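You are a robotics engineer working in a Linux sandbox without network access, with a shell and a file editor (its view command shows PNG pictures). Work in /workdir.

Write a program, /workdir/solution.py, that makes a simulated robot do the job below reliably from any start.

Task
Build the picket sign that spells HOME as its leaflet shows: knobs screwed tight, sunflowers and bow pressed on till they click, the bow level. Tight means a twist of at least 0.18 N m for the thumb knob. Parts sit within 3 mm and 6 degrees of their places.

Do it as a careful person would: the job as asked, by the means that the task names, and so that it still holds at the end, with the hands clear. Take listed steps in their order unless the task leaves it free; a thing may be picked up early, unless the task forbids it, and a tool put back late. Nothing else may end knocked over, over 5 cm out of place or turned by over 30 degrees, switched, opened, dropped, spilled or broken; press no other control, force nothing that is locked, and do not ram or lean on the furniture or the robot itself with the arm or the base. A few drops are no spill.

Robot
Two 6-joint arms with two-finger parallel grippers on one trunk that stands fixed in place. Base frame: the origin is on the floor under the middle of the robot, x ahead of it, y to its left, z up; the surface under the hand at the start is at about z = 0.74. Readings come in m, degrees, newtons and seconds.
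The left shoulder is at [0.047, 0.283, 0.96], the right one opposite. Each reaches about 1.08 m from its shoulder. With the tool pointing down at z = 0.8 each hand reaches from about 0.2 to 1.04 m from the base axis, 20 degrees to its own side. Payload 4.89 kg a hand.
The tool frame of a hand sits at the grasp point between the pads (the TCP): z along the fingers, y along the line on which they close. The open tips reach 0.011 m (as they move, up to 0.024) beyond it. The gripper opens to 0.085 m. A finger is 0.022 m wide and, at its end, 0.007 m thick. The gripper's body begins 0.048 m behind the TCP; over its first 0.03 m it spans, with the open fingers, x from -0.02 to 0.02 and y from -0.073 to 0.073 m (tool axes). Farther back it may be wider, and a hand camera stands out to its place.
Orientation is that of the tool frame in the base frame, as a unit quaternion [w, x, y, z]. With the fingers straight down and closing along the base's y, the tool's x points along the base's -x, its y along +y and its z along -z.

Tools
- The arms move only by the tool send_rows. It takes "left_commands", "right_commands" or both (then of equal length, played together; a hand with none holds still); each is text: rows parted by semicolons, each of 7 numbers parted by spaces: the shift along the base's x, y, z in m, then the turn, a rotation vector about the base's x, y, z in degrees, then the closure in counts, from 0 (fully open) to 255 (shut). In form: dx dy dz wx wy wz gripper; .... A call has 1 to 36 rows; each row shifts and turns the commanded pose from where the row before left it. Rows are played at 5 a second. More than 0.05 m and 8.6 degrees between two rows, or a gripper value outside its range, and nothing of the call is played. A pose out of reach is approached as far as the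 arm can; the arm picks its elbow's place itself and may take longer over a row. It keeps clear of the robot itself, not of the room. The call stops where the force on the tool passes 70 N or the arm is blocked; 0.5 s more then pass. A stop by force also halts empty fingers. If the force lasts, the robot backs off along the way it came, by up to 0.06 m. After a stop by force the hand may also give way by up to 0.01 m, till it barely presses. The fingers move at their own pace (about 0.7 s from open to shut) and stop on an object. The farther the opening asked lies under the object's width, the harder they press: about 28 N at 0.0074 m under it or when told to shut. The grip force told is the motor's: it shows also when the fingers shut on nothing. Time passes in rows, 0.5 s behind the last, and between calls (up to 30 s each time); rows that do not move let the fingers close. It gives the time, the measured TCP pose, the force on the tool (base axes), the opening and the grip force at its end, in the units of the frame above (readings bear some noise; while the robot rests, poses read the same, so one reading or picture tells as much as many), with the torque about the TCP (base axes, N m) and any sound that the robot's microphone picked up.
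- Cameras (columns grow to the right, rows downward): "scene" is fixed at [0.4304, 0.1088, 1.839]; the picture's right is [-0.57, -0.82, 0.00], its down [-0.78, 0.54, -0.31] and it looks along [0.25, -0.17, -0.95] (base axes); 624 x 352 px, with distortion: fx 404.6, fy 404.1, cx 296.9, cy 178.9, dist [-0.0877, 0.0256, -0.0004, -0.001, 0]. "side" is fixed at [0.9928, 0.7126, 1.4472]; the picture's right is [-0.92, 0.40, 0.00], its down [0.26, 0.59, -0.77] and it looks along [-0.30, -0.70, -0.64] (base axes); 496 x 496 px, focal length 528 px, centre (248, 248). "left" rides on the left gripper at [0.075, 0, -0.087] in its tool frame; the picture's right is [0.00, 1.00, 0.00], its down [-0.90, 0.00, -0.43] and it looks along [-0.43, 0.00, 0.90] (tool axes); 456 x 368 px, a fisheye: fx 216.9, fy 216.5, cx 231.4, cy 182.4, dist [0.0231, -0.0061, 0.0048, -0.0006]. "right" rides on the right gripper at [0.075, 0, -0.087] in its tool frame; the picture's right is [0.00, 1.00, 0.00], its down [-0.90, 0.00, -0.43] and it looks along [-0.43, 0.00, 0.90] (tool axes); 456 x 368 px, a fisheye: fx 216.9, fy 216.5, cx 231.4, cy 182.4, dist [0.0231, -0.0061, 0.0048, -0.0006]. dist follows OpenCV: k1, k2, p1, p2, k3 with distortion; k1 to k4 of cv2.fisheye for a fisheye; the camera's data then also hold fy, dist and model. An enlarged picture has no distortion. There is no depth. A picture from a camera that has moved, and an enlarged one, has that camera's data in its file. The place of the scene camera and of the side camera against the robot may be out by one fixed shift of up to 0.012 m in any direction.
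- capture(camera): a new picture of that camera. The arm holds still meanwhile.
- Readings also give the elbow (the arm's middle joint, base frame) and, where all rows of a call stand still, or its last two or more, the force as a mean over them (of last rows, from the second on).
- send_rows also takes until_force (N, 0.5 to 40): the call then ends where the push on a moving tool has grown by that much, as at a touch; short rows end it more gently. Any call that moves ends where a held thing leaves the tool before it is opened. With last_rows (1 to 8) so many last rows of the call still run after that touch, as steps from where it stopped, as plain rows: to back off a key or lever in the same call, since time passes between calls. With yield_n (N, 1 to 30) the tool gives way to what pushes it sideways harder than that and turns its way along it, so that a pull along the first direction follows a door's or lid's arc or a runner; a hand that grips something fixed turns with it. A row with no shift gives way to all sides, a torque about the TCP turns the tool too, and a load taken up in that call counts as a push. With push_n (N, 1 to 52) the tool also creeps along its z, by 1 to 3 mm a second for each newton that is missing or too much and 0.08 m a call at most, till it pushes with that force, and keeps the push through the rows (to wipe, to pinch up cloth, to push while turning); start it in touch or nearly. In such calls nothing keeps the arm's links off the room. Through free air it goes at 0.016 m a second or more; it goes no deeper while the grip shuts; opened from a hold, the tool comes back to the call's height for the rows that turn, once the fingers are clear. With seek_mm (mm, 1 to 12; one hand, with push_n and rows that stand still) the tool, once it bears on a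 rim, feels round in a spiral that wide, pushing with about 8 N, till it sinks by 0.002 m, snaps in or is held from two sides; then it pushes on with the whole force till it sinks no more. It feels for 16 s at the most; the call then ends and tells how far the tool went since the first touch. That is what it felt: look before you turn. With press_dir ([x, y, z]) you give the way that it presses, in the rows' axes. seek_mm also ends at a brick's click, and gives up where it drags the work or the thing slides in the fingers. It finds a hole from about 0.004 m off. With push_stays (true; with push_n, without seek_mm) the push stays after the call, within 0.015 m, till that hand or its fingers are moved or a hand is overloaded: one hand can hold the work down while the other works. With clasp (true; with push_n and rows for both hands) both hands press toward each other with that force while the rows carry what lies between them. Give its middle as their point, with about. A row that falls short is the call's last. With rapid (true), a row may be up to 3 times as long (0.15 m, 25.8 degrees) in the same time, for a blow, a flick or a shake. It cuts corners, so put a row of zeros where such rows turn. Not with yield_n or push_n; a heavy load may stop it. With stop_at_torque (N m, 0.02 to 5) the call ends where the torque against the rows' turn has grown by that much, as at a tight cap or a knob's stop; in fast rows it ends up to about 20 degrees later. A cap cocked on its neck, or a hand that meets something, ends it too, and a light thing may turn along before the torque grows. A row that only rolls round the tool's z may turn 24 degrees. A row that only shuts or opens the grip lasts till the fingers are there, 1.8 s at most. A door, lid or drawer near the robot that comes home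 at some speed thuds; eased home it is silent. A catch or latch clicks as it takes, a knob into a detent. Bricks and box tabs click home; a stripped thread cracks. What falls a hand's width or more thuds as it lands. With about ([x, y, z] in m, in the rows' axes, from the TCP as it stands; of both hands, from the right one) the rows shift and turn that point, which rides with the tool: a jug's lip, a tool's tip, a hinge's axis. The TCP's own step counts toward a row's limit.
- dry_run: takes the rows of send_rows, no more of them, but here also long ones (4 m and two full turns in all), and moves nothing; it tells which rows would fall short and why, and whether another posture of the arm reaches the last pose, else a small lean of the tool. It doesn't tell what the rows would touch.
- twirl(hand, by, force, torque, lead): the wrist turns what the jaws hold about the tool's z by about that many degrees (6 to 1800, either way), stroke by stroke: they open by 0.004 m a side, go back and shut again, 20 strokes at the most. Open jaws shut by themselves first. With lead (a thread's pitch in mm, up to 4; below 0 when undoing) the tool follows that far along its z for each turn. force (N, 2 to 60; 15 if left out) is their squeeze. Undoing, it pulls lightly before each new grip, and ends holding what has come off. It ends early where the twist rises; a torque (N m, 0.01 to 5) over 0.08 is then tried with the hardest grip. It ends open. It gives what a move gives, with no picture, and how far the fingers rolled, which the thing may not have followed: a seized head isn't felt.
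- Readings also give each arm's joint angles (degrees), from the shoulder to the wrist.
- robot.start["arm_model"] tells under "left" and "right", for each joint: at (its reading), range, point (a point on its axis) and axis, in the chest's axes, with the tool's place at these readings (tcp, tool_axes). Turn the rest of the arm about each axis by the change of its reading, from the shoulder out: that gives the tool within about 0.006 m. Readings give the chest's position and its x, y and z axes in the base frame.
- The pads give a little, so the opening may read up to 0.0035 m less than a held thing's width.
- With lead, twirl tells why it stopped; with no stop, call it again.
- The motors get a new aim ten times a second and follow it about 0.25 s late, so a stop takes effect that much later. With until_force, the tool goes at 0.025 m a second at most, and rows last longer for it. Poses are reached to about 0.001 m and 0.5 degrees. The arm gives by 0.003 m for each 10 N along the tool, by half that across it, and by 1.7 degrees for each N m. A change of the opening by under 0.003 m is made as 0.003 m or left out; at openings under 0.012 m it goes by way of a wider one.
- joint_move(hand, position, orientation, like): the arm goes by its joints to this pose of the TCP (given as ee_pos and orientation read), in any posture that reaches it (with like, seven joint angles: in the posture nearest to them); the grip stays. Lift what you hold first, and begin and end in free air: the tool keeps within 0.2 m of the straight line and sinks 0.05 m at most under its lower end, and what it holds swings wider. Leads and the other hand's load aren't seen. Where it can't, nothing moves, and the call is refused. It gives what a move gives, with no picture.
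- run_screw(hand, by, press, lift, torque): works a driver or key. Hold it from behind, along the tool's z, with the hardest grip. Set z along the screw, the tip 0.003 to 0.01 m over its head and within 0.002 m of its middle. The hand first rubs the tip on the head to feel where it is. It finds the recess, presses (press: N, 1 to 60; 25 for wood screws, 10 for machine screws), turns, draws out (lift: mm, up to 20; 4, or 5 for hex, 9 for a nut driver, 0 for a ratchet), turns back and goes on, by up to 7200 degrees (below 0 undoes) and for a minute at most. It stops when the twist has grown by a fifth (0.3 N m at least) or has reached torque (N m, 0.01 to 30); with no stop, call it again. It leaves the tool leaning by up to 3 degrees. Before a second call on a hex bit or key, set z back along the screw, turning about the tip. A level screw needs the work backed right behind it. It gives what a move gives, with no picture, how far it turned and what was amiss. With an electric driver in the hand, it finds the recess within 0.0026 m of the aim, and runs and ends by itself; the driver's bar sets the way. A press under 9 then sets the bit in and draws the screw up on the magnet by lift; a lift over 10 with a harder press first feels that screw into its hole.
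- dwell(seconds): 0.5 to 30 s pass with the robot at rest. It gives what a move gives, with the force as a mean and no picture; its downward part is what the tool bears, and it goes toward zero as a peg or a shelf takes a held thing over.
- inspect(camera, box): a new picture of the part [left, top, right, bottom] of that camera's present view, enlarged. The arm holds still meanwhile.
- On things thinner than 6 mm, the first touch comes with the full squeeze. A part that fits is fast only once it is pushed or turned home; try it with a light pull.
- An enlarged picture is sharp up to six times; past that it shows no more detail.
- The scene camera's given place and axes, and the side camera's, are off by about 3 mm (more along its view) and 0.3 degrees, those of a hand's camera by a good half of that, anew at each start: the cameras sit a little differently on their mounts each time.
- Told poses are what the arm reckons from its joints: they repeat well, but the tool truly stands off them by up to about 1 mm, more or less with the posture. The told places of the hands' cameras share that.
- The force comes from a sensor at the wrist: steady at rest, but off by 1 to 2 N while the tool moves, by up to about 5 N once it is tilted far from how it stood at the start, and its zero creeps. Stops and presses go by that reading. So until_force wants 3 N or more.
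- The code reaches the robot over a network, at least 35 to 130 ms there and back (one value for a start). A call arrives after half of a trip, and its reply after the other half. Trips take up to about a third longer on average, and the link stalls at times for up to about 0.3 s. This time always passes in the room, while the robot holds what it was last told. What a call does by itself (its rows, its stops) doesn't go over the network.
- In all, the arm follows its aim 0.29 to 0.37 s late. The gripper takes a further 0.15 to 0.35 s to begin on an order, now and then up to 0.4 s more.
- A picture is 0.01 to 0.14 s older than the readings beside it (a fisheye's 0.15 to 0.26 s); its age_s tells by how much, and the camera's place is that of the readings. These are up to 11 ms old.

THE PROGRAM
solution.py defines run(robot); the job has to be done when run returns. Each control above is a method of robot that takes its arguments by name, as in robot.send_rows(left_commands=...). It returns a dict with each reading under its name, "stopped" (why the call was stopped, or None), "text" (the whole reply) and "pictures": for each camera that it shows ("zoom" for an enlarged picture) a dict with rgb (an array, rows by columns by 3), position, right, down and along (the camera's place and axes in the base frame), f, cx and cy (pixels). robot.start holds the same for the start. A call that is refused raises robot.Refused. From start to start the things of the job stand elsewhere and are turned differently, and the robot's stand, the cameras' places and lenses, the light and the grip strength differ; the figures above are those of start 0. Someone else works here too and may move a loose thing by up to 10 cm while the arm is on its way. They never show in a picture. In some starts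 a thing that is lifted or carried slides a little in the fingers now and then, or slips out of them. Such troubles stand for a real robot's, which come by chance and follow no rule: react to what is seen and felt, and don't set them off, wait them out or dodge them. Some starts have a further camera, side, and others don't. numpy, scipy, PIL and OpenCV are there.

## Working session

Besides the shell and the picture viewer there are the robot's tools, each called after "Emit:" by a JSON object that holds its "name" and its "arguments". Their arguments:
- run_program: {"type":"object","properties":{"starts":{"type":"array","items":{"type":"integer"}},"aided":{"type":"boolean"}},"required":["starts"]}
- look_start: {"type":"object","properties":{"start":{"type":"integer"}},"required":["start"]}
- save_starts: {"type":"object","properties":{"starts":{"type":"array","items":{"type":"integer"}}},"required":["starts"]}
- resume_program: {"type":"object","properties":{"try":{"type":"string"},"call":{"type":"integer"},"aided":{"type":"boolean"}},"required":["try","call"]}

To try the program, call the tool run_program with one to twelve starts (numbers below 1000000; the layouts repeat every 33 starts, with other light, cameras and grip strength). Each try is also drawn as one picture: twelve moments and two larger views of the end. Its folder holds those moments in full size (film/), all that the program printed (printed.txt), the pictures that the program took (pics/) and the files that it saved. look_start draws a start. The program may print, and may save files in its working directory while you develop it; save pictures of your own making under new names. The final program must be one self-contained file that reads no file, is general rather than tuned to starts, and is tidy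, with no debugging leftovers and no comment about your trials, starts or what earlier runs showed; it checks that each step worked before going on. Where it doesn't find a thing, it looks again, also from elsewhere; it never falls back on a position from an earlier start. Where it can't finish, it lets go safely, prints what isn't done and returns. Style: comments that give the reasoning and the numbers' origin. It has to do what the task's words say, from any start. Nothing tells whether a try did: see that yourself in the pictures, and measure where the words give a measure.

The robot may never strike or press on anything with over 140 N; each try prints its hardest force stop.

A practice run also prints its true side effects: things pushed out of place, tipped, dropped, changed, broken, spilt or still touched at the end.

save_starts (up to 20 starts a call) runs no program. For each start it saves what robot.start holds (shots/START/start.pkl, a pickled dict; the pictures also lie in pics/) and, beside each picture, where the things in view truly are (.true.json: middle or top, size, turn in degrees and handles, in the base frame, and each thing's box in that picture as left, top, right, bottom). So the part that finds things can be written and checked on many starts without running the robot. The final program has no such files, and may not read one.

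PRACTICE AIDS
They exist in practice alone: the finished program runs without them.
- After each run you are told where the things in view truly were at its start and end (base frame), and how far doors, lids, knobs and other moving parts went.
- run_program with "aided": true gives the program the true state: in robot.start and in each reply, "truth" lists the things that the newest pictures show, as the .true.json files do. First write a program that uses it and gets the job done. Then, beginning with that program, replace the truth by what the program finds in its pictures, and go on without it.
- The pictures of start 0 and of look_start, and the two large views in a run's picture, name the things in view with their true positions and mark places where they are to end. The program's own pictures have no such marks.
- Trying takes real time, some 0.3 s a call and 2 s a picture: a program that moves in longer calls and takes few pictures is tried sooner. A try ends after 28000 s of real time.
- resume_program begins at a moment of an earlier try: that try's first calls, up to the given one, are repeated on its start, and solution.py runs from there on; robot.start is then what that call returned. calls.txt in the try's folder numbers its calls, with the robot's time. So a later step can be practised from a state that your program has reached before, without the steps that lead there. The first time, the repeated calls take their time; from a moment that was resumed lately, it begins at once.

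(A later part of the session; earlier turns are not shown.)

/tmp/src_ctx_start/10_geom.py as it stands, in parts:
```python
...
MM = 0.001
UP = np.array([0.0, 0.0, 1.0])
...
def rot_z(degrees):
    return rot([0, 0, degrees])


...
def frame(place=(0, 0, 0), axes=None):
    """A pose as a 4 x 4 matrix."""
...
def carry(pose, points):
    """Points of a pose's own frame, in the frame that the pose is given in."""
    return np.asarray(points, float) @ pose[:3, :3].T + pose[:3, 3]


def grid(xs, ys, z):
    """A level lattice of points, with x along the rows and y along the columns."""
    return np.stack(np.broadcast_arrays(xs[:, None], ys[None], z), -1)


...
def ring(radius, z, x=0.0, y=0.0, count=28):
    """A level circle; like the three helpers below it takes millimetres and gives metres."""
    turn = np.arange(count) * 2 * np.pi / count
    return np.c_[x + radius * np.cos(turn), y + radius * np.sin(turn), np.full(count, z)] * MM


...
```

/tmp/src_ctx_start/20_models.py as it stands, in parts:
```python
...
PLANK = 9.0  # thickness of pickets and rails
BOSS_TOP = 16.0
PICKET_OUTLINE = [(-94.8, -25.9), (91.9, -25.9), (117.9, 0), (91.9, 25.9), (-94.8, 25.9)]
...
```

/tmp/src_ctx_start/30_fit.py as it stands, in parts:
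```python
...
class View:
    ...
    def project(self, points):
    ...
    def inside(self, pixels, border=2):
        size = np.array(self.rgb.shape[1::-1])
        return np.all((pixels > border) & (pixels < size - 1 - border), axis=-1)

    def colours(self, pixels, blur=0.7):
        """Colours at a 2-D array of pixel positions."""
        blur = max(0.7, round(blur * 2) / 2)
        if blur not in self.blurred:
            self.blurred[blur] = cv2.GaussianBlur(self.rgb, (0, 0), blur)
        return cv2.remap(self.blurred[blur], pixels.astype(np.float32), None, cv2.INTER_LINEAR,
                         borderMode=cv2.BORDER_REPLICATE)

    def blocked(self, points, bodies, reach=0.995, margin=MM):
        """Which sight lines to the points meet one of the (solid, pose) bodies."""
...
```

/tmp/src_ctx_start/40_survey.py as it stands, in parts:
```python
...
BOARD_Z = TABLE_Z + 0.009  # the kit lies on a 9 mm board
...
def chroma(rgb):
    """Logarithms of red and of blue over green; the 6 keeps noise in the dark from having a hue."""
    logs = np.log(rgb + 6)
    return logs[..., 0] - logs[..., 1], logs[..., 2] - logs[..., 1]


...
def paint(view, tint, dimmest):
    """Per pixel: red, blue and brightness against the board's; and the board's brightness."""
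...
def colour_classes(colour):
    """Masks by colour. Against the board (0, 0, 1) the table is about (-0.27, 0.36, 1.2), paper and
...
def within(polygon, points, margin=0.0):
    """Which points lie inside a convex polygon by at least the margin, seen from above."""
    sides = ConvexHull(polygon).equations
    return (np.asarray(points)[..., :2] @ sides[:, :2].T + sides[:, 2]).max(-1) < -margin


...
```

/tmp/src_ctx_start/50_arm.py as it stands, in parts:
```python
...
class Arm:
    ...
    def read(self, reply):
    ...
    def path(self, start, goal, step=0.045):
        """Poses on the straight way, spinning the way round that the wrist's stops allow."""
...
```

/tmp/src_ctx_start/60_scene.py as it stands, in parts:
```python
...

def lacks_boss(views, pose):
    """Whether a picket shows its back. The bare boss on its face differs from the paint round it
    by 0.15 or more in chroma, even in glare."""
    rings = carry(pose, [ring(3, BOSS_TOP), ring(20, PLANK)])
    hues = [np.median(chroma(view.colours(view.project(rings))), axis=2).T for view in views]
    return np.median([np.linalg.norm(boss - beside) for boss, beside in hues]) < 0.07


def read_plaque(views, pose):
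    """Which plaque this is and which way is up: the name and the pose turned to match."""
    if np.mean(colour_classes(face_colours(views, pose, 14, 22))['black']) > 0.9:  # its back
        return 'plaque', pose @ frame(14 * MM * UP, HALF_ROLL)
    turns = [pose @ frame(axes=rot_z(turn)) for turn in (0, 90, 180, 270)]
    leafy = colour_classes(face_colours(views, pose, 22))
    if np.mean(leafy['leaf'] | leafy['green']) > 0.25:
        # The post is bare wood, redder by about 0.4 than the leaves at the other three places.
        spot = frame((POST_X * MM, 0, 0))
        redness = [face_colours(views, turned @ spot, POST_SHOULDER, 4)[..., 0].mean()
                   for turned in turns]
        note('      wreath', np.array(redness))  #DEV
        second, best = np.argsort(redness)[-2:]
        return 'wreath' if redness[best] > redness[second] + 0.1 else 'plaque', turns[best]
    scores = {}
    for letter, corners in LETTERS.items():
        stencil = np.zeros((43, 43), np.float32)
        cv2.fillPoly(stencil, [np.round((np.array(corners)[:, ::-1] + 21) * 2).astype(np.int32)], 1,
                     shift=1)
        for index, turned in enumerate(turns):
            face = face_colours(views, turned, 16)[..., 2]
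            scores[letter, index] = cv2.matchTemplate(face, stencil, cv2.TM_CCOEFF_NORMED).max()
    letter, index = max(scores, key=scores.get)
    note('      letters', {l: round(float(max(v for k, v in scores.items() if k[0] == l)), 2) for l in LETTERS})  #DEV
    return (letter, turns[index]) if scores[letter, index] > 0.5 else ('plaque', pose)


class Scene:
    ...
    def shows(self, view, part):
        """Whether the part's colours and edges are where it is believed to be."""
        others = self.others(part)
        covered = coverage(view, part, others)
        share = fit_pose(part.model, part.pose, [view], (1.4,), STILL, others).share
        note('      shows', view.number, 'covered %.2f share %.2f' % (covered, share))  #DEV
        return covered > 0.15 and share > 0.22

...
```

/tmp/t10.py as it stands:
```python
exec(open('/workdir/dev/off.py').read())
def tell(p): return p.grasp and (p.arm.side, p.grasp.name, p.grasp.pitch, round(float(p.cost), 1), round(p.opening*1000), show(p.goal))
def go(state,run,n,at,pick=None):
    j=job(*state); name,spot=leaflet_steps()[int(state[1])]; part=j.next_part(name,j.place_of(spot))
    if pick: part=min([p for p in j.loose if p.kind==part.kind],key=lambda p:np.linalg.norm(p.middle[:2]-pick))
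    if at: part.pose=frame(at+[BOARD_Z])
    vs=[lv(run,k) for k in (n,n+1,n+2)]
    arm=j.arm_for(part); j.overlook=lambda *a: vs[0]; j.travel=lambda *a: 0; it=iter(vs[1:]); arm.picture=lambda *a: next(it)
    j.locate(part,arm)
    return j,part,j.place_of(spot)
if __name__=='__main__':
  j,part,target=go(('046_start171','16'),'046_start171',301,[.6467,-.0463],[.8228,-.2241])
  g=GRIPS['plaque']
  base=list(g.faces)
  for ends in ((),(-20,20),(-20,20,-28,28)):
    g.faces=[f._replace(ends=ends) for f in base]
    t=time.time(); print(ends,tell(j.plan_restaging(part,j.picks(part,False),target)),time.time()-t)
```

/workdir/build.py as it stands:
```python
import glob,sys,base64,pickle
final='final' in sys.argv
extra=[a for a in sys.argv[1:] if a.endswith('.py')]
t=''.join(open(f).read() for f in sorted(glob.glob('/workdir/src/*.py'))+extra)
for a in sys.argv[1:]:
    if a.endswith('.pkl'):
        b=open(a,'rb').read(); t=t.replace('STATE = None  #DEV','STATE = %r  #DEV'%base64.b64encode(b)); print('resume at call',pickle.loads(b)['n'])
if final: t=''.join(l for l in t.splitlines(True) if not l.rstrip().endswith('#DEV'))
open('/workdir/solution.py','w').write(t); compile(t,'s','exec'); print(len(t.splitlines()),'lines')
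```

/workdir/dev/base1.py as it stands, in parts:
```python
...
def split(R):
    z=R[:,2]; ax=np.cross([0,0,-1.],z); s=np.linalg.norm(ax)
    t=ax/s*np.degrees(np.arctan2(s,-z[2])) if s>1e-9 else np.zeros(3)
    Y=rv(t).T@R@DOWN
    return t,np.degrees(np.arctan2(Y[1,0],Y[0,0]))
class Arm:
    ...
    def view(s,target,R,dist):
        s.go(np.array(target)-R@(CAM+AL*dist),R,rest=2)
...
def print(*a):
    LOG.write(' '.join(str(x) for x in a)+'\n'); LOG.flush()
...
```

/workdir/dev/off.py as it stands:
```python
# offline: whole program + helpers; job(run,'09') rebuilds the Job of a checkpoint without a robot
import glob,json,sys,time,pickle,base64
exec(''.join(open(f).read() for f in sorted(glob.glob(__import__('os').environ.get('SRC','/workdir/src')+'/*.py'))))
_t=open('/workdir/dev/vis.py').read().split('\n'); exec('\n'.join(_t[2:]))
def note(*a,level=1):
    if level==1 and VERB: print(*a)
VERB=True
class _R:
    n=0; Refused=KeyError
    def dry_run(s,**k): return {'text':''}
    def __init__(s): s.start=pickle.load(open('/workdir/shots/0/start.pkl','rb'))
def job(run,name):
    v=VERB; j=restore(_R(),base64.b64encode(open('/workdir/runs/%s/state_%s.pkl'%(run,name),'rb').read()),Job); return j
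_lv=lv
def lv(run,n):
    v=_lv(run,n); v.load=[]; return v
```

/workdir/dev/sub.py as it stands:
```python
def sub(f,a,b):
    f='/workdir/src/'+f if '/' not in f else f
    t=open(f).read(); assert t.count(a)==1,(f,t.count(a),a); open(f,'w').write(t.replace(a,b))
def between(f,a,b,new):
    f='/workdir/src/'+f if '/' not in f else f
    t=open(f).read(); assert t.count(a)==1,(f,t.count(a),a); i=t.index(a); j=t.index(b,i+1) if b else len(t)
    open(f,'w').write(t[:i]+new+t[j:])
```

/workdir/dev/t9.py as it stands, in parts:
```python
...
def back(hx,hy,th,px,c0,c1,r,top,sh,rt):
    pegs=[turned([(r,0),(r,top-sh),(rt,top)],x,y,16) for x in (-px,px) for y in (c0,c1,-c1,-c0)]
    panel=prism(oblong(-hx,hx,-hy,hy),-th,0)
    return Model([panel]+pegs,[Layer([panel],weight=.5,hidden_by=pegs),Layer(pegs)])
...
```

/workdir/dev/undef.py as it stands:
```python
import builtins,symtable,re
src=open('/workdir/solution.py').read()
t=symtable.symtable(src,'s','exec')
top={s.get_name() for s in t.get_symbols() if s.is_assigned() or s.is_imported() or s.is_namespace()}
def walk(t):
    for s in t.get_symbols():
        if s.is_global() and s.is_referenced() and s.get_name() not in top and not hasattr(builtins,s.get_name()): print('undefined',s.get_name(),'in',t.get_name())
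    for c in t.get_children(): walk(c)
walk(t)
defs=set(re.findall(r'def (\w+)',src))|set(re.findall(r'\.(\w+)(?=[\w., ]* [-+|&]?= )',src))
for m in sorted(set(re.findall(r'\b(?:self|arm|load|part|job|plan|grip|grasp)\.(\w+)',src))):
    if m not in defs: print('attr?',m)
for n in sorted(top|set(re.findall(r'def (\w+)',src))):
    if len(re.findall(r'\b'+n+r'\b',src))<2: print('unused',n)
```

```bash
cd /workdir && python3 dev/pics.py 050_start199:54,55,61,62,77,95,101,116; sed -n 1,190p src/40_survey.py
```

```text
# ---------------------------------------------------------------- finding things by colour

TABLE_Z = 0.74  # the told height of the surface
BOARD_Z = TABLE_Z + 0.009  # the kit lies on a 9 mm board
FACE_Z = BOARD_Z + 0.014  # the back's face; most parts have their top within 3 mm of this height


def chroma(rgb):
    """Logarithms of red and of blue over green; the 6 keeps noise in the dark from having a hue."""
    logs = np.log(rgb + 6)
    return logs[..., 0] - logs[..., 1], logs[..., 2] - logs[..., 1]


def board_tint(view):
    """The board's chroma in a camera; all colours are judged against it, which undoes the cast.

    It is the tan that lies right below the camera: farther out the floor has nearly the same.
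    """
    steps = np.linspace(-0.15, 0.15, 60)
    pixels = view.project(grid(view.eye[0] + steps, view.eye[1] + 2 * steps, BOARD_Z))
    rgb = view.colours(pixels, 1)[view.inside(pixels)]
    red, blue = chroma(rgb)
    tan = (red > 0.05) & (red < 0.35) & (blue < -0.15) & (blue > -0.55) & (rgb[:, 1] > 70)
    lean = red + 0.57 * blue  # higher on the darker wood of the back and the rails
    tan &= lean < np.percentile(lean[tan], 20) + 0.05
    return np.median(red[tan]), np.median(blue[tan])


def paint(view, tint, dimmest):
    """Per pixel: red, blue and brightness against the board's; and the board's brightness."""
    rgb = cv2.GaussianBlur(view.rgb, (0, 0), 0.8)
    red, blue = chroma(rgb)
    red, blue, light = red - tint[0], blue - tint[1], rgb.mean(2)
    glaring = rgb.min(2) > 232  # clipped to a hueless white, which only paint and paper reach
    red[glaring], blue[glaring] = -0.15, 0.22
    board = (np.hypot(red, blue) < 0.07) & (light > 50)
    table = (np.hypot(red + 0.27, blue - 0.36) < 0.09) & (light > 60)
    levels = np.r_[light[board], light[table] / 1.2]
    level = max(dimmest, np.median(levels) if len(levels) > 500 else 140)
    return np.dstack([red, blue, light / level]), level


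def colour_classes(colour):
    """Masks by colour. Against the board (0, 0, 1) the table is about (-0.27, 0.36, 1.2), paper and
    white paint (-0.15, 0.2, 1.5), green paint (-0.29, 0.1, 1.1), the back and rails (0.1, 0.06,
    0.7), black parts (-0.16, 0.3, 0.2 to 0.8 with their sheen) and petals (0.2, -0.7, 0.9)."""
    red, blue, light = np.moveaxis(colour, -1, 0)
    bluish = (blue - red > 0.535) & (blue > 0.25)
    greenish = (red < -0.17) & (blue + 1.3 * red <= -0.08) & ((blue > -0.03) | (red < -0.26))
    grey = (blue > 0.1) & (red < -0.05) & ~bluish & ~greenish
    return {
        'table': bluish & (light > 0.5),
        'board': (np.hypot(red, blue) < 0.09) & (light > 0.6),
        'white': grey & (light > 0.95),
        'paper': grey & (light > 0.95) & (blue - red < 0.48),
        'green': greenish & (light > 0.5),
        'leaf': greenish & (blue < 0.1) & (red < -0.33),
        'brown': (red + 0.57 * blue > 0.06) & (red > 0.025) & (blue < 0.2) & (light < 1.25),
        'black': (grey & (light < 0.85)) | ((light < 0.5) & (blue > 0.08) & (red < 0.05)),
        'yellow': (blue < -0.2) & (red > -0.2),  # in sunlight the petals' red clips
        'red': (red > 0.12) & (blue > 0.12) & (red + blue > 0.36),
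    }


class Plan:
    """A top view of a patch of the table, pieced together from pictures and sorted by colour.

    With a room, sight lines that meet the leaflet or pass the table's edge are left out.
    """

    def __init__(self, views, low, high, cell, height=FACE_Z, room=None):
        self.low, self.cell, self.height = np.asarray(low, float), cell, height
        xs, ys = (np.arange(a, b, cell) for a, b in zip(low, high))
        points = grid(xs, ys, height)
        self.colour = colour = np.zeros(points.shape, np.float32)
        best = np.full(points.shape[:2], 0.45)  # cosine of the flattest sight line still used
        for view in views:
            pixels = view.project(points)
            rays = view.eye - points
            steep = rays[..., 2] / np.linalg.norm(rays, axis=2)
            ground = points - rays * (height - TABLE_Z) / rays[..., 2:]
            coarse = ground[::3, ::3]
            hiding = view.gripper + view.load + (room.leaflet if room else [])
            hidden = view.blocked(coarse.reshape(-1, 3), hiding, 1, 3 * MM)
            hidden = np.kron(hidden.reshape(coarse.shape[:2]), np.ones((3, 3), bool))
            use = view.inside(pixels) & ~hidden[:len(xs), :len(ys)] & (steep > best)
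            if room:
                use &= within(room.table, ground, 0.003)
            if view.fisheye is not None:  # the lens's rim is dark
                use &= np.linalg.norm(pixels - view.centre, axis=2) < 0.97 * view.focal[0]
            colour[use] = cv2.remap(view.paint, pixels.astype(np.float32), None,
                                    cv2.INTER_LINEAR)[use]
            best[use] = steep[use]
        self.seen = best > 0.45
        self.masks = {name: mask & self.seen for name, mask in colour_classes(colour).items()}
        self.open = self.seen.copy()

    def cells(self, points):
        """OpenCV drawing coordinates of world points."""
        cells = (np.asarray(points)[:, :2] - self.low) / self.cell
        return np.round(cells[:, ::-1]).astype(np.int32)

    def world(self, cells):
        return np.asarray(cells, float).reshape(-1, 2)[:, ::-1] * self.cell + self.low

    def area(self, points, grow=0.0):
        """The mask of the points' convex hull, grown (or shrunk) by so many metres."""
        mask = np.zeros(self.seen.shape, np.uint8)
        hull = cv2.convexHull(self.cells(points))
        cv2.fillConvexPoly(mask, hull, 1)
        cv2.polylines(mask, [hull], True, int(grow >= 0), max(1, int(2 * abs(grow) / self.cell)))
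        return mask > 0

    def explain(self, parts, eye):
        """Take known parts' own colours out of the masks, so that what lies on them still shows.
        Later parts cover earlier ones."""
        covered = np.zeros(self.seen.shape, bool)
        for part in parts[::-1]:
            rays = part.corners - eye
            corners = eye + rays * (self.height - eye[2]) / rays[:, 2:]
            for name in FOOTPRINTS[part.kind][0]:
                self.masks[name] &= covered | ~self.area(corners, 0.003)
            covered |= self.area(corners, -0.005)

    def patches(self, mask, least, thinnest):
        """Outlines of a mask's patches of at least that area, largest first, less thin threads."""
        brush = np.ones((int(thinnest / self.cell) | 1,) * 2)
        mask = cv2.morphologyEx(mask.astype(np.uint8), cv2.MORPH_OPEN, brush)
        loops = cv2.findContours(mask, cv2.RETR_EXTERNAL, cv2.CHAIN_APPROX_SIMPLE)[0]
        return [self.world(loop) for loop in sorted(loops, key=cv2.contourArea, reverse=True)
                if cv2.contourArea(loop) * self.cell ** 2 > least]

    def stencil(self, corners, turn, half):
        """An outline (mm), turned and filled, in a square of 2 half + 1 cells."""
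        body = np.zeros((2 * half + 1,) * 2, np.uint8)
        spots = (outline(corners, 0) @ rot_z(turn).T)[:, 1::-1] / self.cell + half
        return cv2.fillPoly(body, [np.round(spots * 8).astype(np.int32)], 1, shift=3)

    def match_at(self, score, turn):
        row, column = np.unravel_index(score.argmax(), score.shape)
        place = np.r_[self.world([column, row])[0], self.height]
        return score[row, column], place, np.broadcast_to(turn, score.shape)[row, column]

    def faces(self):
        """Matches of the plaques' faces: (score, place, heading, name).

        The score is the correlation of a letter with the brightness, or of the garland with the
        lack of red. A level plaque reaches over 0.8, the sign's own pattern 0.6.
        """
        light, leafy = np.minimum(self.colour[..., 2], 1.2), -self.colour[..., 0]
        faces = [(letter, corners, light) for letter, corners in LETTERS.items()]
        half, matches = round(0.024 / self.cell), []
        for (name, corners, image), turn in itertools.product(
                faces + [('wreath', GARLAND_FACE, leafy)], range(0, 360, 10)):
            body = self.stencil(corners, turn, half).astype(np.float32)
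            score = np.pad(cv2.matchTemplate(image, body, cv2.TM_CCOEFF_NORMED), half) * self.open
            if score.max() > 0.68:
                matches.append(self.match_at(score, turn) + (name,))
        return matches

    def search(self, footprint, count):
        """The best matches of a footprint: (score, place, heading), best first.

        The score is how much of the footprint has its colours, less how much of a 7 mm band round
        it has them too. Each match is struck out, so nothing is found twice.
        """
        colours, outlines, turns, least = footprint
        mask = (np.any([self.masks[name] for name in colours], 0) & self.open).astype(np.float32)
        shape = outline(outlines[0], 0)
        half = int((np.linalg.norm(shape, axis=1).max() + 0.012) / self.cell)
        score, turn_of = np.zeros(mask.shape), np.zeros(mask.shape)
        for corners, turn in itertools.product(outlines, turns):
            body = self.stencil(corners, turn, half)
            distance = cv2.distanceTransform(1 - body, cv2.DIST_L2, 3) * self.cell
            band = (distance > 0.002) & (distance < 0.009)
            response = cv2.filter2D(mask, -1, body / body.sum() - band / band.sum(),
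                                    borderType=cv2.BORDER_CONSTANT)
            turn_of[response > score] = turn
            score = np.maximum(score, response)
        matches = []
        while len(matches) < count and score.max() > least:
            matches.append(self.match_at(score, turn_of))
            _, place, turn = matches[-1]
            taken = carry(frame(place, rot_z(turn)), shape)
            self.open &= ~self.area(taken, 0.004)
            score[self.area(taken, 0.4 * np.ptp(shape, axis=0)[:2].min())] = 0
        return matches
```

View /workdir/dev/t.png

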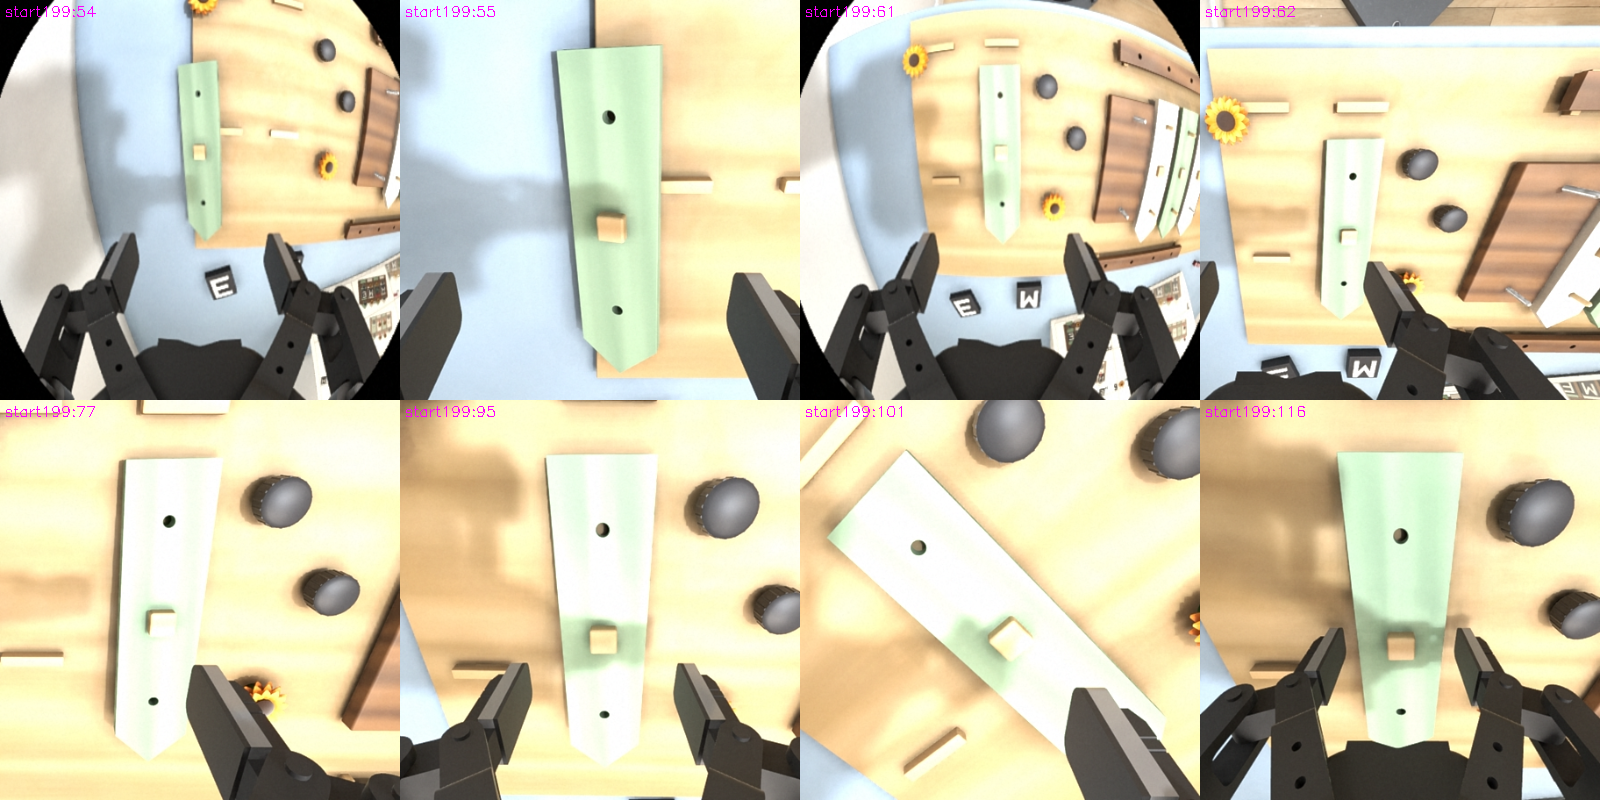

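```bash
cd /workdir && cat > /tmp/glare.py <<'E'
exec(open('/workdir/dev/off.py').read())
import re,os
rows=[]
for r in sorted(sum((glob.glob('/workdir/runs/%s*'%x) for x in ('025','026','027','041','046','050')),[])):
    run=os.path.basename(r)
    if not os.path.exists(r+'/log.txt'): continue
    for m in re.finditer(r'located (white|green) picket \[(.*?)\] tilt (\S+) head (\S+) share (\S+) views (\d+)',open(r+'/log.txt').read()):
        if float(m.group(3))>6 or float(m.group(5))<0.55: continue
        pose=frame(np.array(m.group(2).split(),float)*MM,rot_z(float(m.group(4))))
        for k in range(3):
            n=int(m.group(6))+k
            try: v=lv(run,n)
            except Exception: continue
            pts=carry(pose,grid(np.arange(-85,85,3.),np.arange(-18,19,3.),9).reshape(-1,3)*MM)
            px=v.project(pts); ok=v.inside(px)&~v.blocked(pts,v.gripper)
            if ok.sum()<50: continue
            c,rr=np.round(px[ok]).astype(int).T
            rgb=cv2.GaussianBlur(v.rgb,(0,0),0.8)[rr,c]; g=rgb.min(1)>232
            cl=colour_classes(v.paint[rr,c]); own=(cl['white'] if m.group(1)=='white' else cl['green']|cl['leaf']).mean(); oth=(cl['white'] if m.group(1)!='white' else cl['green']|cl['leaf']).mean()
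            rows.append((m.group(1),run,n,g.mean(),own,oth,np.median(rgb,0),np.percentile((rgb[:,1]-np.maximum(rgb[:,0],rgb[:,2]))[g],[10,50,90]) if g.sum()>10 else None))
pickle.dump(rows,open('/tmp/glare.pkl','wb'))
for kind in ('green','white'):
    rs=[x for x in rows if x[0]==kind]; print(kind,len(rs),'own<0.6:',sum(x[4]<0.6 for x in rs),'glare>0.1:',sum(x[3]>0.1 for x in rs))
    for x in sorted(rs,key=lambda x:x[4])[:14]: print('  ',x[1],x[2],'glare %.2f own %.2f other %.2f'%x[3:6],x[6].round(),x[7] if x[7] is None else x[7].round(1))
ws=[x[7] for x in rows if x[0]=='white' and x[7] is not None]; print('white G-max(R,B) in glare: p90 max',np.sort([w[2] for w in ws])[-12:].round(1),len(ws))
E
python3 /tmp/glare.py
```

```text
green 384 own<0.6: 7 glare>0.1: 11
   050_start199 77 glare 0.90 own 0.06 other 0.93 [254. 255. 244.] [-0.3  0.3  6.9]
   050_start199 110 glare 0.80 own 0.11 other 0.88 [250. 255. 239.] [-0.2  1.3  9.5]
   050_start199 90 glare 0.83 own 0.11 other 0.86 [254. 255. 248.] [-0.3  0.1  1.7]
   050_start199 97 glare 0.67 own 0.22 other 0.77 [247. 255. 235.] [-0.2  1.6 11.7]
   050_start199 113 glare 0.61 own 0.27 other 0.72 [246. 255. 234.] [-0.2  1.7 11.4]
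   050_start199 93 glare 0.55 own 0.32 other 0.66 [244. 255. 233.] [-0.1  2.3 11.3]
   050_start199 94 glare 0.55 own 0.38 other 0.57 [246. 254. 237.] [-0.3  0.2 10.8]
   050_start199 89 glare 0.24 own 0.65 other 0.34 [235. 255. 224.] [ 1.9  5.4 11.5]
   050_start199 114 glare 0.24 own 0.68 other 0.27 [221. 245. 200.] [-0.2  2.  14.8]
   050_start199 78 glare 0.18 own 0.74 other 0.22 [223. 254. 215.] [-0.   5.2 12.8]
   050_start199 96 glare 0.08 own 0.80 other 0.18 [230. 254. 219.] [ 5.5  8.  11.2]
   050_start199 98 glare 0.12 own 0.82 other 0.13 [212. 235. 191.] [ 3.8  7.9 12.2]
   050_start199 92 glare 0.09 own 0.84 other 0.15 [225. 254. 216.] [ 6.3  8.  11.8]
   050_start199 76 glare 0.07 own 0.85 other 0.13 [225. 254. 215.] [ 6.9  8.5 11.8]
white 468 own<0.6: 0 glare>0.1: 119
   050_start199 18 glare 0.04 own 0.62 other 0.34 [254. 241. 210.] [-0.4 -0.   0.2]
   046_start173 101 glare 0.60 own 0.72 other 0.25 [255. 250. 234.] [-4.8 -2.2 -0. ]
   027_start100 42 glare 0.00 own 0.75 other 0.00 [231. 219. 206.] None
   046_start173 30 glare 0.06 own 0.76 other 0.17 [255. 236. 216.] [-5.3 -3.7 -2.2]
   041_start151 42 glare 0.00 own 0.76 other 0.00 [226. 221. 200.] None
   046_start173 29 glare 0.48 own 0.81 other 0.15 [254. 248. 231.] [-3.7 -0.3  0.2]
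   050_start202 48 glare 0.00 own 0.82 other 0.00 [233. 227. 214.] None
   041_start151 44 glare 0.00 own 0.88 other 0.00 [231. 219. 191.] None
   046_start173 108 glare 0.00 own 0.92 other 0.00 [242. 209. 190.] None
   027_start84 44 glare 0.00 own 0.92 other 0.00 [210. 190. 167.] None
   046_start167 19 glare 0.00 own 0.92 other 0.00 [191. 178. 160.] None
   050_start202 25 glare 0.00 own 0.92 other 0.00 [209. 197. 177.] None
   025_start45 19 glare 0.00 own 0.92 other 0.00 [229. 201. 177.] None
   026_start69 19 glare 0.12 own 0.92 other 0.00 [244. 231. 211.] [-0.9 -0.1  0.5]
white G-max(R,B) in glare: p90 max [2.4 2.4 2.4 3.  3.3 3.7 4.1 4.1 4.2 5.  5.1 5.4] 153
```

```bash
cd /workdir && sed -n 234,262p src/40_survey.py; cat > /tmp/boss.py <<'E'
exec(open('/workdir/dev/off.py').read())
import re,os
rows=[]
for r in sorted(sum((glob.glob('/workdir/runs/%s*'%x) for x in ('041','044','045','046','050')),[])):
    run=os.path.basename(r)
    if not os.path.exists(r+'/log.txt'): continue
    for m in re.finditer(r'located (white|green) picket \[(.*?)\] tilt (\S+) head (\S+) share (\S+) views (\d+)',open(r+'/log.txt').read()):
        t=float(m.group(3))
        if 8<t<172 or float(m.group(5))<0.5: continue
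        p=np.array(m.group(2).split(),float)*MM
        pose=frame(p-(t>90)*UP*0.009,rot_z(float(m.group(4))))
        try: views=[lv(run,int(m.group(6))+k) for k in range(3)]
        except Exception: continue
        rings = carry(pose, [ring(3, BOSS_TOP), ring(20, PLANK)])
        cols=[v.colours(v.project(rings)) for v in views]
        hues = [np.median(chroma(c), axis=2).T for c in cols]
        d=np.array([np.linalg.norm(a-b) for a,b in hues])
        rows.append((t>90,run,m.group(6),m.group(1),d,[int(np.median(c[0].min(-1))) for c in cols],[int(np.median(c[0][:,1])) for c in cols]))
print('down'); [print('  ',*x[1:4],x[4].round(3),*x[5:]) for x in rows if x[0]]
print('up',len(rows)); [print('  ',*x[1:4],x[4].round(3),*x[5:]) for x in sorted([x for x in rows if not x[0]],key=lambda x:np.median(x[4]))[:14]]
E
python3 /tmp/boss.py
```

```text
# kind: colour classes, footprints in mm, turns to try and the least score. A sunflower on its side
# shows little more than its green stalk; it scores over 0.5, the brass hanger under 0.4.
FOOTPRINTS = {
    'back': (['brown'], [oblong(-85, 85, -145, 145)], range(-90, 90, 5), 0.45),
    'rail': (['brown'], [RAIL_OUTLINE], range(-90, 90, 4), 0.45),
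    'white picket': (['white'], [PICKET_OUTLINE], range(0, 360, 5), 0.5),
    'green picket': (['green', 'leaf'], [PICKET_OUTLINE], range(0, 360, 5), 0.5),
    'plaque': (['black', 'leaf', 'white', 'green'], [PLATE_OUTLINE], range(0, 180, 10), 0.5),
    'sunflower': (['yellow', 'leaf'], [disc(17), disc(9)], [0], 0.4),
    'bow': (['red'], [oblong(-7, 7, -23, 23)], range(0, 180, 10), 0.22),
    'knob': (['black'], [disc(14)], [0], 0.28),
}
SIGN_COLOURS = ['brown', 'white', 'green', 'black', 'leaf', 'yellow', 'red']
# The large kinds are searched first, since their holes and shadows could pass for small parts.
KIT = {'back': 1, 'rail': 2, 'white picket': 2, 'green picket': 2, 'plaque': 4, 'sunflower': 4,
       'bow': 1, 'knob': 4}
TOPS = {'back': 0, 'rail': 6, 'white picket': 6, 'green picket': 6, 'plaque': 14, 'sunflower': 14,
        'bow': 14, 'knob': 14}  # how far (mm) a kind's origin usually lies under the plan
REACHED = (0.2, -0.95), (1.35, 0.95)  # corners of the region that the two hands can look at


def rectangle_round(points):
    return cv2.boxPoints(cv2.minAreaRect(np.asarray(points, np.float32))).astype(float)


def within(polygon, points, margin=0.0):
    """Which points lie inside a convex polygon by at least the margin, seen from above."""
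    sides = ConvexHull(polygon).equations
    return (np.asarray(points)[..., :2] @ sides[:, :2].T + sides[:, 2]).max(-1) < -margin
down
   044_start165 49 green [0.01  0.011 0.01 ] [136, 136, 150] [169, 171, 185]
   044_start165 83 white [0.008 0.005 0.009] [175, 175, 186] [194, 197, 207]
   044_start165 135 green [0.005 0.002 0.014] [111, 118, 137] [143, 153, 171]
   044_start168 49 green [0.011 0.002 0.023] [128, 124, 141] [154, 152, 168]
   044_start168 83 white [0.007 0.005 0.008] [172, 157, 170] [183, 170, 180]
   044_start168 117 green [0.008 0.006 0.011] [103, 109, 134] [126, 135, 161]
   044_start172 49 green [0.014 0.007 0.017] [140, 134, 139] [186, 179, 181]
   044_start172 83 white [0.009 0.005 0.011] [161, 165, 179] [189, 195, 209]
   044_start172 117 green [0.002 0.011 0.014] [143, 124, 138] [191, 167, 180]
   044_start175 29 white [0.009 0.007 0.005] [182, 166, 186] [185, 171, 191]
   044_start175 63 green [0.012 0.011 0.011] [132, 112, 139] [153, 132, 162]
   044_start175 97 white [0.006 0.005 0.008] [148, 150, 164] [155, 157, 171]
   044_start175 131 green [0.01  0.008 0.017] [174, 160, 148] [199, 185, 171]
   044_start178 49 green [0.016 0.01  0.014] [108, 118, 131] [131, 142, 155]
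   044_start178 89 white [0.005 0.005 0.009] [167, 178, 190] [180, 192, 205]
   044_start178 123 green [0.009 0.011 0.017] [112, 118, 133] [137, 143, 159]
   044_start181 49 green [0.017 0.007 0.007] [135, 143, 159] [162, 173, 190]
   044_start181 76 white [0.005 0.006 0.013] [174, 161, 206] [189, 177, 223]
   044_start181 99 green [0.009 0.004 0.006] [150, 120, 150] [180, 148, 181]
   044_start181 121 green [0.003 0.004 0.009] [190, 193, 143] [225, 229, 175]
   046_start173 74 white [0.008 0.003 0.016] [180, 157, 205] [201, 177, 226]
   046_start173 78 white [0.003 0.002 0.02 ] [160, 178, 219] [179, 199, 239]
   046_start173 82 white [0.008 0.013 0.012] [176, 197, 165] [196, 220, 183]
   046_start173 86 white [0.007 0.001 0.014] [171, 176, 205] [191, 198, 227]
   046_start173 90 white [0.006 0.003 0.018] [176, 181, 207] [197, 202, 225]
   050_start199 100 green [0.094 0.046 0.046] [226, 229, 228] [254, 254, 254]
up 234
   041_start142 92 green [0.006 0.008 0.007] [142, 148, 148] [168, 176, 174]
   041_start142 77 green [0.007 0.01  0.007] [129, 126, 140] [152, 152, 165]
   041_start142 45 green [0.009 0.008 0.005] [151, 127, 132] [179, 153, 158]
   041_start142 108 green [0.01  0.013 0.009] [149, 138, 142] [176, 165, 168]
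   041_start142 61 green [0.013 0.01  0.009] [146, 133, 135] [172, 160, 160]
   041_start142 124 green [0.01  0.014 0.011] [136, 134, 138] [162, 160, 162]
   041_start142 188 green [0.012 0.01  0.011] [142, 141, 139] [168, 169, 164]
   041_start142 156 green [0.011 0.01  0.012] [140, 146, 141] [166, 175, 166]
   041_start142 204 green [0.014 0.011 0.01 ] [145, 122, 144] [171, 147, 170]
   041_start142 172 green [0.012 0.012 0.01 ] [145, 128, 140] [171, 154, 165]
   041_start142 220 green [0.009 0.012 0.014] [148, 133, 140] [175, 160, 165]
   041_start142 140 green [0.009 0.012 0.014] [151, 127, 150] [179, 153, 176]
   050_start199 89 green [0.097 0.065 0.135] [224, 226, 208] [254, 254, 254]
   050_start199 96 green [0.116 0.04  0.277] [219, 242, 160] [254, 254, 218]
```

```bash
cd /workdir && cat > /tmp/e.py <<'E'
exec(open('/workdir/dev/sub.py').read())
between('src/60_scene.py','def lacks_boss(','def read_plaque(','''def lacks_boss(views, pose):
    """Whether a picket shows its back. Unless glare washes it out, the bare boss on its face
    differs from the paint round it by 0.15 or more in chroma; the back is even to 0.03."""
    rings = carry(pose, [ring(3, BOSS_TOP), ring(20, PLANK)])
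    samples = [view.colours(view.project(rings)) for view in views]
    hues = [np.median(chroma(rgb), axis=2).T for rgb in samples if np.median(rgb[0]) < 245]
    return bool(hues) and np.median([np.linalg.norm(boss - beside) for boss, beside in hues]) < 0.06


''')
sub('src/40_survey.py','''FACE_Z = BOARD_Z + 0.014  # the back's face; most parts have their top within 3 mm of this height
''','''FACE_Z = BOARD_Z + 0.014  # the back's face; most parts have their top within 3 mm of this height
GLARE = (-0.15, 0.22)  # the hue given to clipped pixels: that of white paint
''')
sub('src/40_survey.py','''    red[glaring], blue[glaring] = -0.15, 0.22
''','''    red[glaring], blue[glaring] = GLARE
''')
sub('src/40_survey.py','''def colour_classes(colour):''','''def glares(colour):
    return np.abs(colour[..., :2] - GLARE).max(-1) < 0.002


def colour_classes(colour):''')
sub('src/40_survey.py','''        'paper': grey''','''        'glare': glares(colour),
        'paper': grey''')
sub('src/40_survey.py','''            use = view.inside(pixels) & ~hidden[:len(xs), :len(ys)] & (steep > best)
''','''            shown = cv2.remap(view.paint, pixels.astype(np.float32), None, cv2.INTER_LINEAR)
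            # Glare moves with the camera, so another picture may tell green paint from white.
            steep[glares(shown)] = np.minimum(steep[glares(shown)], 0.6)
            use = view.inside(pixels) & ~hidden[:len(xs), :len(ys)] & (steep > best)
''')
sub('src/40_survey.py','''            colour[use] = cv2.remap(view.paint, pixels.astype(np.float32), None,
                                    cv2.INTER_LINEAR)[use]
            best[use] = steep[use]
''','''            colour[use], best[use] = shown[use], steep[use]
''')
sub('src/40_survey.py',"""(['white'], [PICKET_OUTLINE]""","""(['white', 'glare'], [PICKET_OUTLINE]""")
sub('src/40_survey.py',"""(['green', 'leaf'], [PICKET_OUTLINE]""","""(['green', 'leaf', 'glare'], [PICKET_OUTLINE]""")
E
cp -r src /tmp/src_before_glare; python3 /tmp/e.py; sed -n 266,335p src/40_survey.py; ls dev/*.py
```

```text
def within(polygon, points, margin=0.0):
    """Which points lie inside a convex polygon by at least the margin, seen from above."""
    sides = ConvexHull(polygon).equations
    return (np.asarray(points)[..., :2] @ sides[:, :2].T + sides[:, 2]).max(-1) < -margin


class Room:
    """The fixed things, from a plan at the table's height: table, board, leaflet and walls."""

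    def __init__(self, views):
        self.plan = plan = Plan(views, *REACHED, 0.003, TABLE_Z)
        self.table, self.board, self.leaflet = None, None, []
        blue = plan.patches(plan.masks['table'], 0.003, 0.03)
        if not blue:
            return
        self.blue = np.vstack(blue)
        self.table = rectangle_round(self.blue)
        top = plan.area(self.table, -0.004)
        wooden = (plan.masks['board'] | plan.masks['brown']) & top
        for wood in plan.patches(wooden, 0.05, 0.015)[:1]:
            # Seen from over its middle, the board's top reaches out by 3 mm in this plan.
            self.board = rectangle_round(wood)
            self.board -= 0.003 * np.sign(self.board - self.board.mean(0))
            top[:plan.cells(self.board + 0.009)[:, 1].max()] = False
            for sheet in plan.patches(plan.masks['paper'] & top, 0.015, 0)[:1]:
                self.leaflet = self.wedge_over(sheet)

    @staticmethod
    def wedge_over(sheet):
        """The leaflet is an A-frame behind the board; its foot is the near side of the paper."""
        hull = cv2.approxPolyDP(cv2.convexHull(sheet.astype(np.float32)), 0.008, True)[:, 0]
        sides = [(a, b - a) for a, b in zip(hull, np.roll(hull, -1, 0))
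                 if a[1] - b[1] > max(0.1, 2 * abs(a[0] - b[0]))]  # those that face the robot
        if not sides:
            return []
        corner, side = max(sides, key=lambda side: np.linalg.norm(side[1]))
        axes = rot_z(np.degrees(np.arctan2(side[0], -side[1])))
        # Seams between the pictures bend that side, so its ends are taken from a 20 mm strip.
        behind, along = ((sheet - corner) @ axes[:2, :2]).T
        right, left = np.percentile(along[behind < 0.02], (0, 100))
        foot = frame(np.r_[corner, TABLE_Z] + axes[:, 1] * (left + right) / 2, axes)
        # It is an A3 sheet leaning back by 30 degrees; an unseen strip may be on either side.
        half = 210 + abs((left - right) / MM - 420) / 2
        return [(Solid(np.vstack([outline(oblong(0, 300, -half, half), 0),
                                  outline(oblong(130, 170, -half, half), 265)])), foot)]

    def slab(self):
        return prism(self.board / MM, TABLE_Z / MM - 9, BOARD_Z / MM)

    def over_ground(self, points):
        """The least distance of the points from the table and the board; below 0 inside them."""
        return min(points[:, 2].min() - TABLE_Z, self.slab.gap(points).min())

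    def heights_near(self, point):
        """What a small thing at this place may stand on: table, board or, at its rim, either."""
        return [height for height, there in ((TABLE_Z, not within(self.board, point, 0.012)),
                                             (BOARD_Z, within(self.board, point, -0.008))) if there]

    def bound(self, sense):
        """How far an arm's links may go to one side: to the table's edge, unless floor shows
        beyond it, as a wall may stand right there."""
        if self.table is None:
            return 0.0
        edge = (self.blue[:, 1] * sense).max() - 0.003
        strip = self.plan.area([(x, (edge + y) * sense) for x in (0.4, 1.0) for y in (0.05, 0.15)])
        seen = np.count_nonzero(strip & self.plan.seen)
        floor = np.count_nonzero(strip & (self.plan.masks['board'] | self.plan.masks['brown']))
        return edge + (0.1 if floor > max(0.5 * seen, 200) else 0.0)
dev/ba.py
dev/base0.py
dev/base1.py
dev/edges.py
dev/mkat.py
dev/mkdrop.py
dev/motif.py
dev/motif2.py
dev/off.py
dev/pics.py
dev/redo.py
dev/relocate.py
dev/roll.py
dev/seated.py
dev/seated2.py
dev/slips.py
dev/stock.py
dev/sub.py
dev/t.py
dev/t1.py
dev/t10.py
dev/t105.py
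dev/t11.py
dev/t2.py
dev/t3.py
dev/t4.py
dev/t5.py
dev/t6.py
dev/t7.py
dev/t8.py
dev/t9.py
dev/tumb.py
dev/tumb2.py
dev/tumble_test.py
dev/undef.py
dev/unused.py
dev/util.py
dev/vis.py
dev/x_a.py
dev/x_drops.py
dev/x_dry.py
dev/x_face.py
dev/x_faults.py
dev/x_flip.py
dev/x_look.py
dev/x_one.py
dev/x_slips.py
dev/x_survey.py
```

```bash
cd /workdir && cat > /tmp/e.py <<'E'
exec(open('/workdir/dev/sub.py').read())
sub('src/40_survey.py','''            # Glare moves with the camera, so another picture may tell green paint from white.
            steep[glares(shown)] = np.minimum(steep[glares(shown)], 0.6)
            use = view.inside(pixels) & ~hidden[:len(xs), :len(ys)] & (steep > best)
            if room:
                use &= within(room.table, ground, 0.003)
''','''            use = view.inside(pixels) & ~hidden[:len(xs), :len(ys)]
            if room:
                use &= within(room.table, ground, 0.003)
                # Glare moves with the camera, so another picture may tell green paint from white.
                steep[glares(shown)] = np.minimum(steep[glares(shown)], 0.7)
            use &= steep > best
''')
E
python3 /tmp/e.py; cat dev/stock.py; cat dev/relocate.py; grep -n "def lv" -A10 dev/vis.py
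```

```text
exec(open('/workdir/dev/off.py').read())
import os,re
pat=sys.argv[1]
for d in sorted(glob.glob('/workdir/runs/'+pat)):
    run=os.path.basename(d)
    if not os.path.exists(d+'/state_00.pkl'): continue
    j=job(run,'00'); old=j.loose; j.back=None; views=[lv(run,n) for n in range(6)]
    L=[]
    def note(*a,level=1): L.append(a)
    miss=j.take_stock(views)
    far=[(p.kind,(p.middle[:2]*1000).round()) for p in j.loose if min(np.linalg.norm(p.middle-q.middle) for q in old if q.kind==p.kind)>0.008]
    print(run,'missing',miss,'new',far,'least',[min([m[0] for m in a[2]],default=0) for a in L])
# rerun the first locate of each step and compare with what was logged
exec(open('/workdir/dev/off.py').read())
import re,os
VERB=len(sys.argv)>3
runs=sorted(sum((glob.glob('/workdir/runs/%s*'%r) for r in sys.argv[1].split(',')),[]))
steps=eval(sys.argv[2])
for r in runs:
    run=os.path.basename(r); line=[]
    for k,c in zip(*[iter(re.split(r'^STEP (\d+) ',open(r+'/log.txt').read(),flags=re.M)[1:])]*2):
        k=int(k); m=re.search(r'located (.*?) \[(.*?)\] tilt (\S+) head (\S+) share (\S+) views (\d+)',c)
        if k not in steps or not m or 'MISS' in c[:m.start()]: continue
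        j=job(run,'%02d'%k); name,spot=leaflet_steps()[k]; part=j.next_part(name,j.place_of(spot)); n=int(m.group(6))
        vs=[lv(run,n+i) for i in range(3)]
        arm=j.arm_for(part); j.overlook=lambda *a: vs[0]; j.travel=lambda *a: 0; it=iter(vs[1:]); arm.picture=lambda *a: next(it)
        ok=j.locate(part,arm)
        d=np.linalg.norm(part.pose[:3,3]*1000-np.array(m.group(2).split(),float)); t=tilt(part.pose)-float(m.group(3))
        line.append('%s:%.1f/%.0f%s'%(part.name[:4],d,t,'' if ok and part.name==m.group(1) and d<1.2 and abs(t)<2.5 else ' **%d**'%k))
    print(run,' '.join(line),flush=True)
36:def lv(run,n):
37-    d=pickle.load(open(glob.glob('/workdir/runs/%s/v%03d.pkl'%(run,n))[0],'rb'))
38-    d['shot']['rgb']=cv2.imdecode(np.frombuffer(d['jpg'],np.uint8),1)
39-    v=View(d['shot'],d['tool'],d['mount'],d['opening']); v.side=d['side']; v.number=n; v.time=d['time']
40-    dim=0
41-    if v.fisheye is None:
42-        for m in range(n-1,-1,-1):
43-            if (run,m) not in _WH:
44-                e=pickle.load(open('/workdir/runs/%s/v%03d.pkl'%(run,m),'rb')); _WH[run,m]=(e['side'],_lv0(run,m).level if e['shot'].get('model')=='fisheye' or e['shot'].get('dist') is not None and len(e['shot']['dist'])==4 else None)
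45-            if _WH[run,m][0]==v.side and _WH[run,m][1]: dim=0.75*_WH[run,m][1]; break
46-    if d['tint'] is not None: v.paint,v.level=paint(v,d['tint'],dim)
```

```bash
cd /workdir && (python3 dev/stock.py '0[245][0167]_start*' > /tmp/stock_new.txt 2>&1 &) ; SRC=/tmp/src_before_glare python3 dev/stock.py '0[245][0167]_start*' > /tmp/stock_old.txt 2>&1; sleep 15; wc -l /tmp/stock_*.txt; python3 - <<'E'
import re,numpy as np
def rd(f):
    out={}
    for l in open(f):
        m=re.match(r'(\S+) missing (.*) new (.*) least (.*)',l)
        if m: out[m.group(1)]=(m.group(2),m.group(3),eval(m.group(4)))
    return out
a,b=rd('/tmp/stock_old.txt'),rd('/tmp/stock_new.txt')
for k in a:
    if k in b and (a[k][:2]!=b[k][:2] or np.abs(np.array(a[k][2])-b[k][2]).max()>0.04): print(k,a[k],b[k],sep='\n   ')
print(np.min([v[2] for v in a.values()],0),np.min([v[2] for v in b.values()],0))
E
```

```text
   64 /tmp/stock_new.txt
   64 /tmp/stock_old.txt
  128 total
027_start100
   ('[]', '[]', [0.94, 0.86, 0.79, 0.89, 0.75, 0.82, 0.58, 0.78])
   ('[]', '[]', [0.94, 0.86, 0.75, 0.89, 0.75, 0.82, 0.58, 0.78])
041_start151
   ('[]', '[]', [0.96, 0.85, 0.94, 0.95, 0.72, 0.92, 0.59, 0.54])
   ('[]', '[]', [0.96, 0.85, 0.84, 0.95, 0.72, 0.92, 0.59, 0.54])
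050_start199
   ('[]', '[]', [0.96, 0.87, 0.81, 0.88, 0.64, 0.79, 0.63, 0.64])
   ('[]', '[]', [0.96, 0.87, 0.81, 0.88, 0.74, 0.79, 0.63, 0.64])
050_start202
   ('[]', '[]', [0.96, 0.82, 0.85, 0.93, 0.73, 0.9, 0.82, 0.78])
   ('[]', '[]', [0.96, 0.82, 0.75, 0.93, 0.73, 0.9, 0.82, 0.78])
[0.85 0.68 0.79 0.87 0.63 0.55 0.4  0.37] [0.85 0.68 0.75 0.87 0.63 0.55 0.4  0.37]
```

```bash
cd /workdir && cat > /tmp/t13.py <<'E'
exec(open('/tmp/t10.py').read().split("if __name__")[0])
def note(*a,level=1):
    if level==1 and any(k in a[0] for k in ('located','refind','shows')): print(*a)
for n in (61,64,73,76,85,89,100,109):
    j,part,t=go(('050_start199','03'),'050_start199',n,[.624,-.279])
print([j.shows(lv('050_start199',n),part) for n in (95,99,115)])
E
python3 /tmp/t13.py | cut -c1-150; python3 dev/relocate.py 050,044 '[0,1,2,3]' | grep '\*\*'
```

```text
    refind [(0.79, [-9.0, 0.0], 0.0, 'green picket')]
      shows 62 covered 0.88 share 0.64
      shows 63 covered 0.97 share 0.85
  located green picket [ 624.15 -279.63  755.42] tilt 3.64 head 1.06 share 0.64 views 61 
    refind [(0.75, [-9.0, -1.0], 0.0, 'green picket')]
      shows 65 covered 0.90 share 0.84
      shows 66 covered 0.92 share 0.93
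  located green picket [ 624.17 -280.01  755.34] tilt 3.59 head 1.12 share 0.80 views 64 
    refind [(0.79, [-10.0, -1.0], 0.0, 'green picket')]
      shows 74 covered 0.91 share 0.89
      shows 75 covered 0.92 share 0.80
  located green picket [ 624.14 -280.74  754.08] tilt 3.24 head 0.93 share 0.70 views 73 
    refind [(0.88, [-9.0, -1.0], 0.0, 'green picket')]
      shows 77 covered 0.94 share 0.60
      shows 78 covered 0.96 share 0.89
  located green picket [ 624.33 -279.96  755.09] tilt 3.71 head 1.17 share 0.71 views 76 
    refind [(0.75, [-9.0, 0.0], 0.0, 'green picket')]
      shows 86 covered 0.80 share 0.88
      shows 87 covered 0.91 share 0.95
  located green picket [ 624.1  -279.97  755.48] tilt 3.49 head 1.21 share 0.80 views 85 
    refind [(0.77, [-10.0, -1.0], 0.0, 'green picket')]
      shows 90 covered 0.99 share 0.86
      shows 91 covered 0.96 share 0.89
  located green picket [ 624.18 -280.52  754.48] tilt 3.71 head 0.99 share 0.70 views 89 
    refind [(0.81, [-10.0, -1.0], 0.0, 'green picket')]
      shows 101 covered 0.99 share 0.85
      shows 102 covered 0.97 share 0.75
  located green picket [ 624.38 -281.14  753.56] tilt 4.01 head 0.86 share 0.60 views 100 
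    refind [(0.94, [-10.0, -1.0], 0.0, 'green picket')]
      shows 110 covered 0.94 share 0.63
      shows 111 covered 0.97 share 0.89
  located green picket [ 624.22 -280.    755.24] tilt 3.79 head 1.16 share 0.74 views 109 
      shows 95 covered 0.98 share 0.88
      shows 99 covered 0.98 share 0.86
      shows 115 covered 0.90 share 0.93
[True, True, True]
```

```bash
cd /workdir && python3 build.py final; awk 'length>100' solution.py; python3 dev/undef.py | grep -v "attr?"; python3 build.py
```

```text
2514 lines
2608 lines
```

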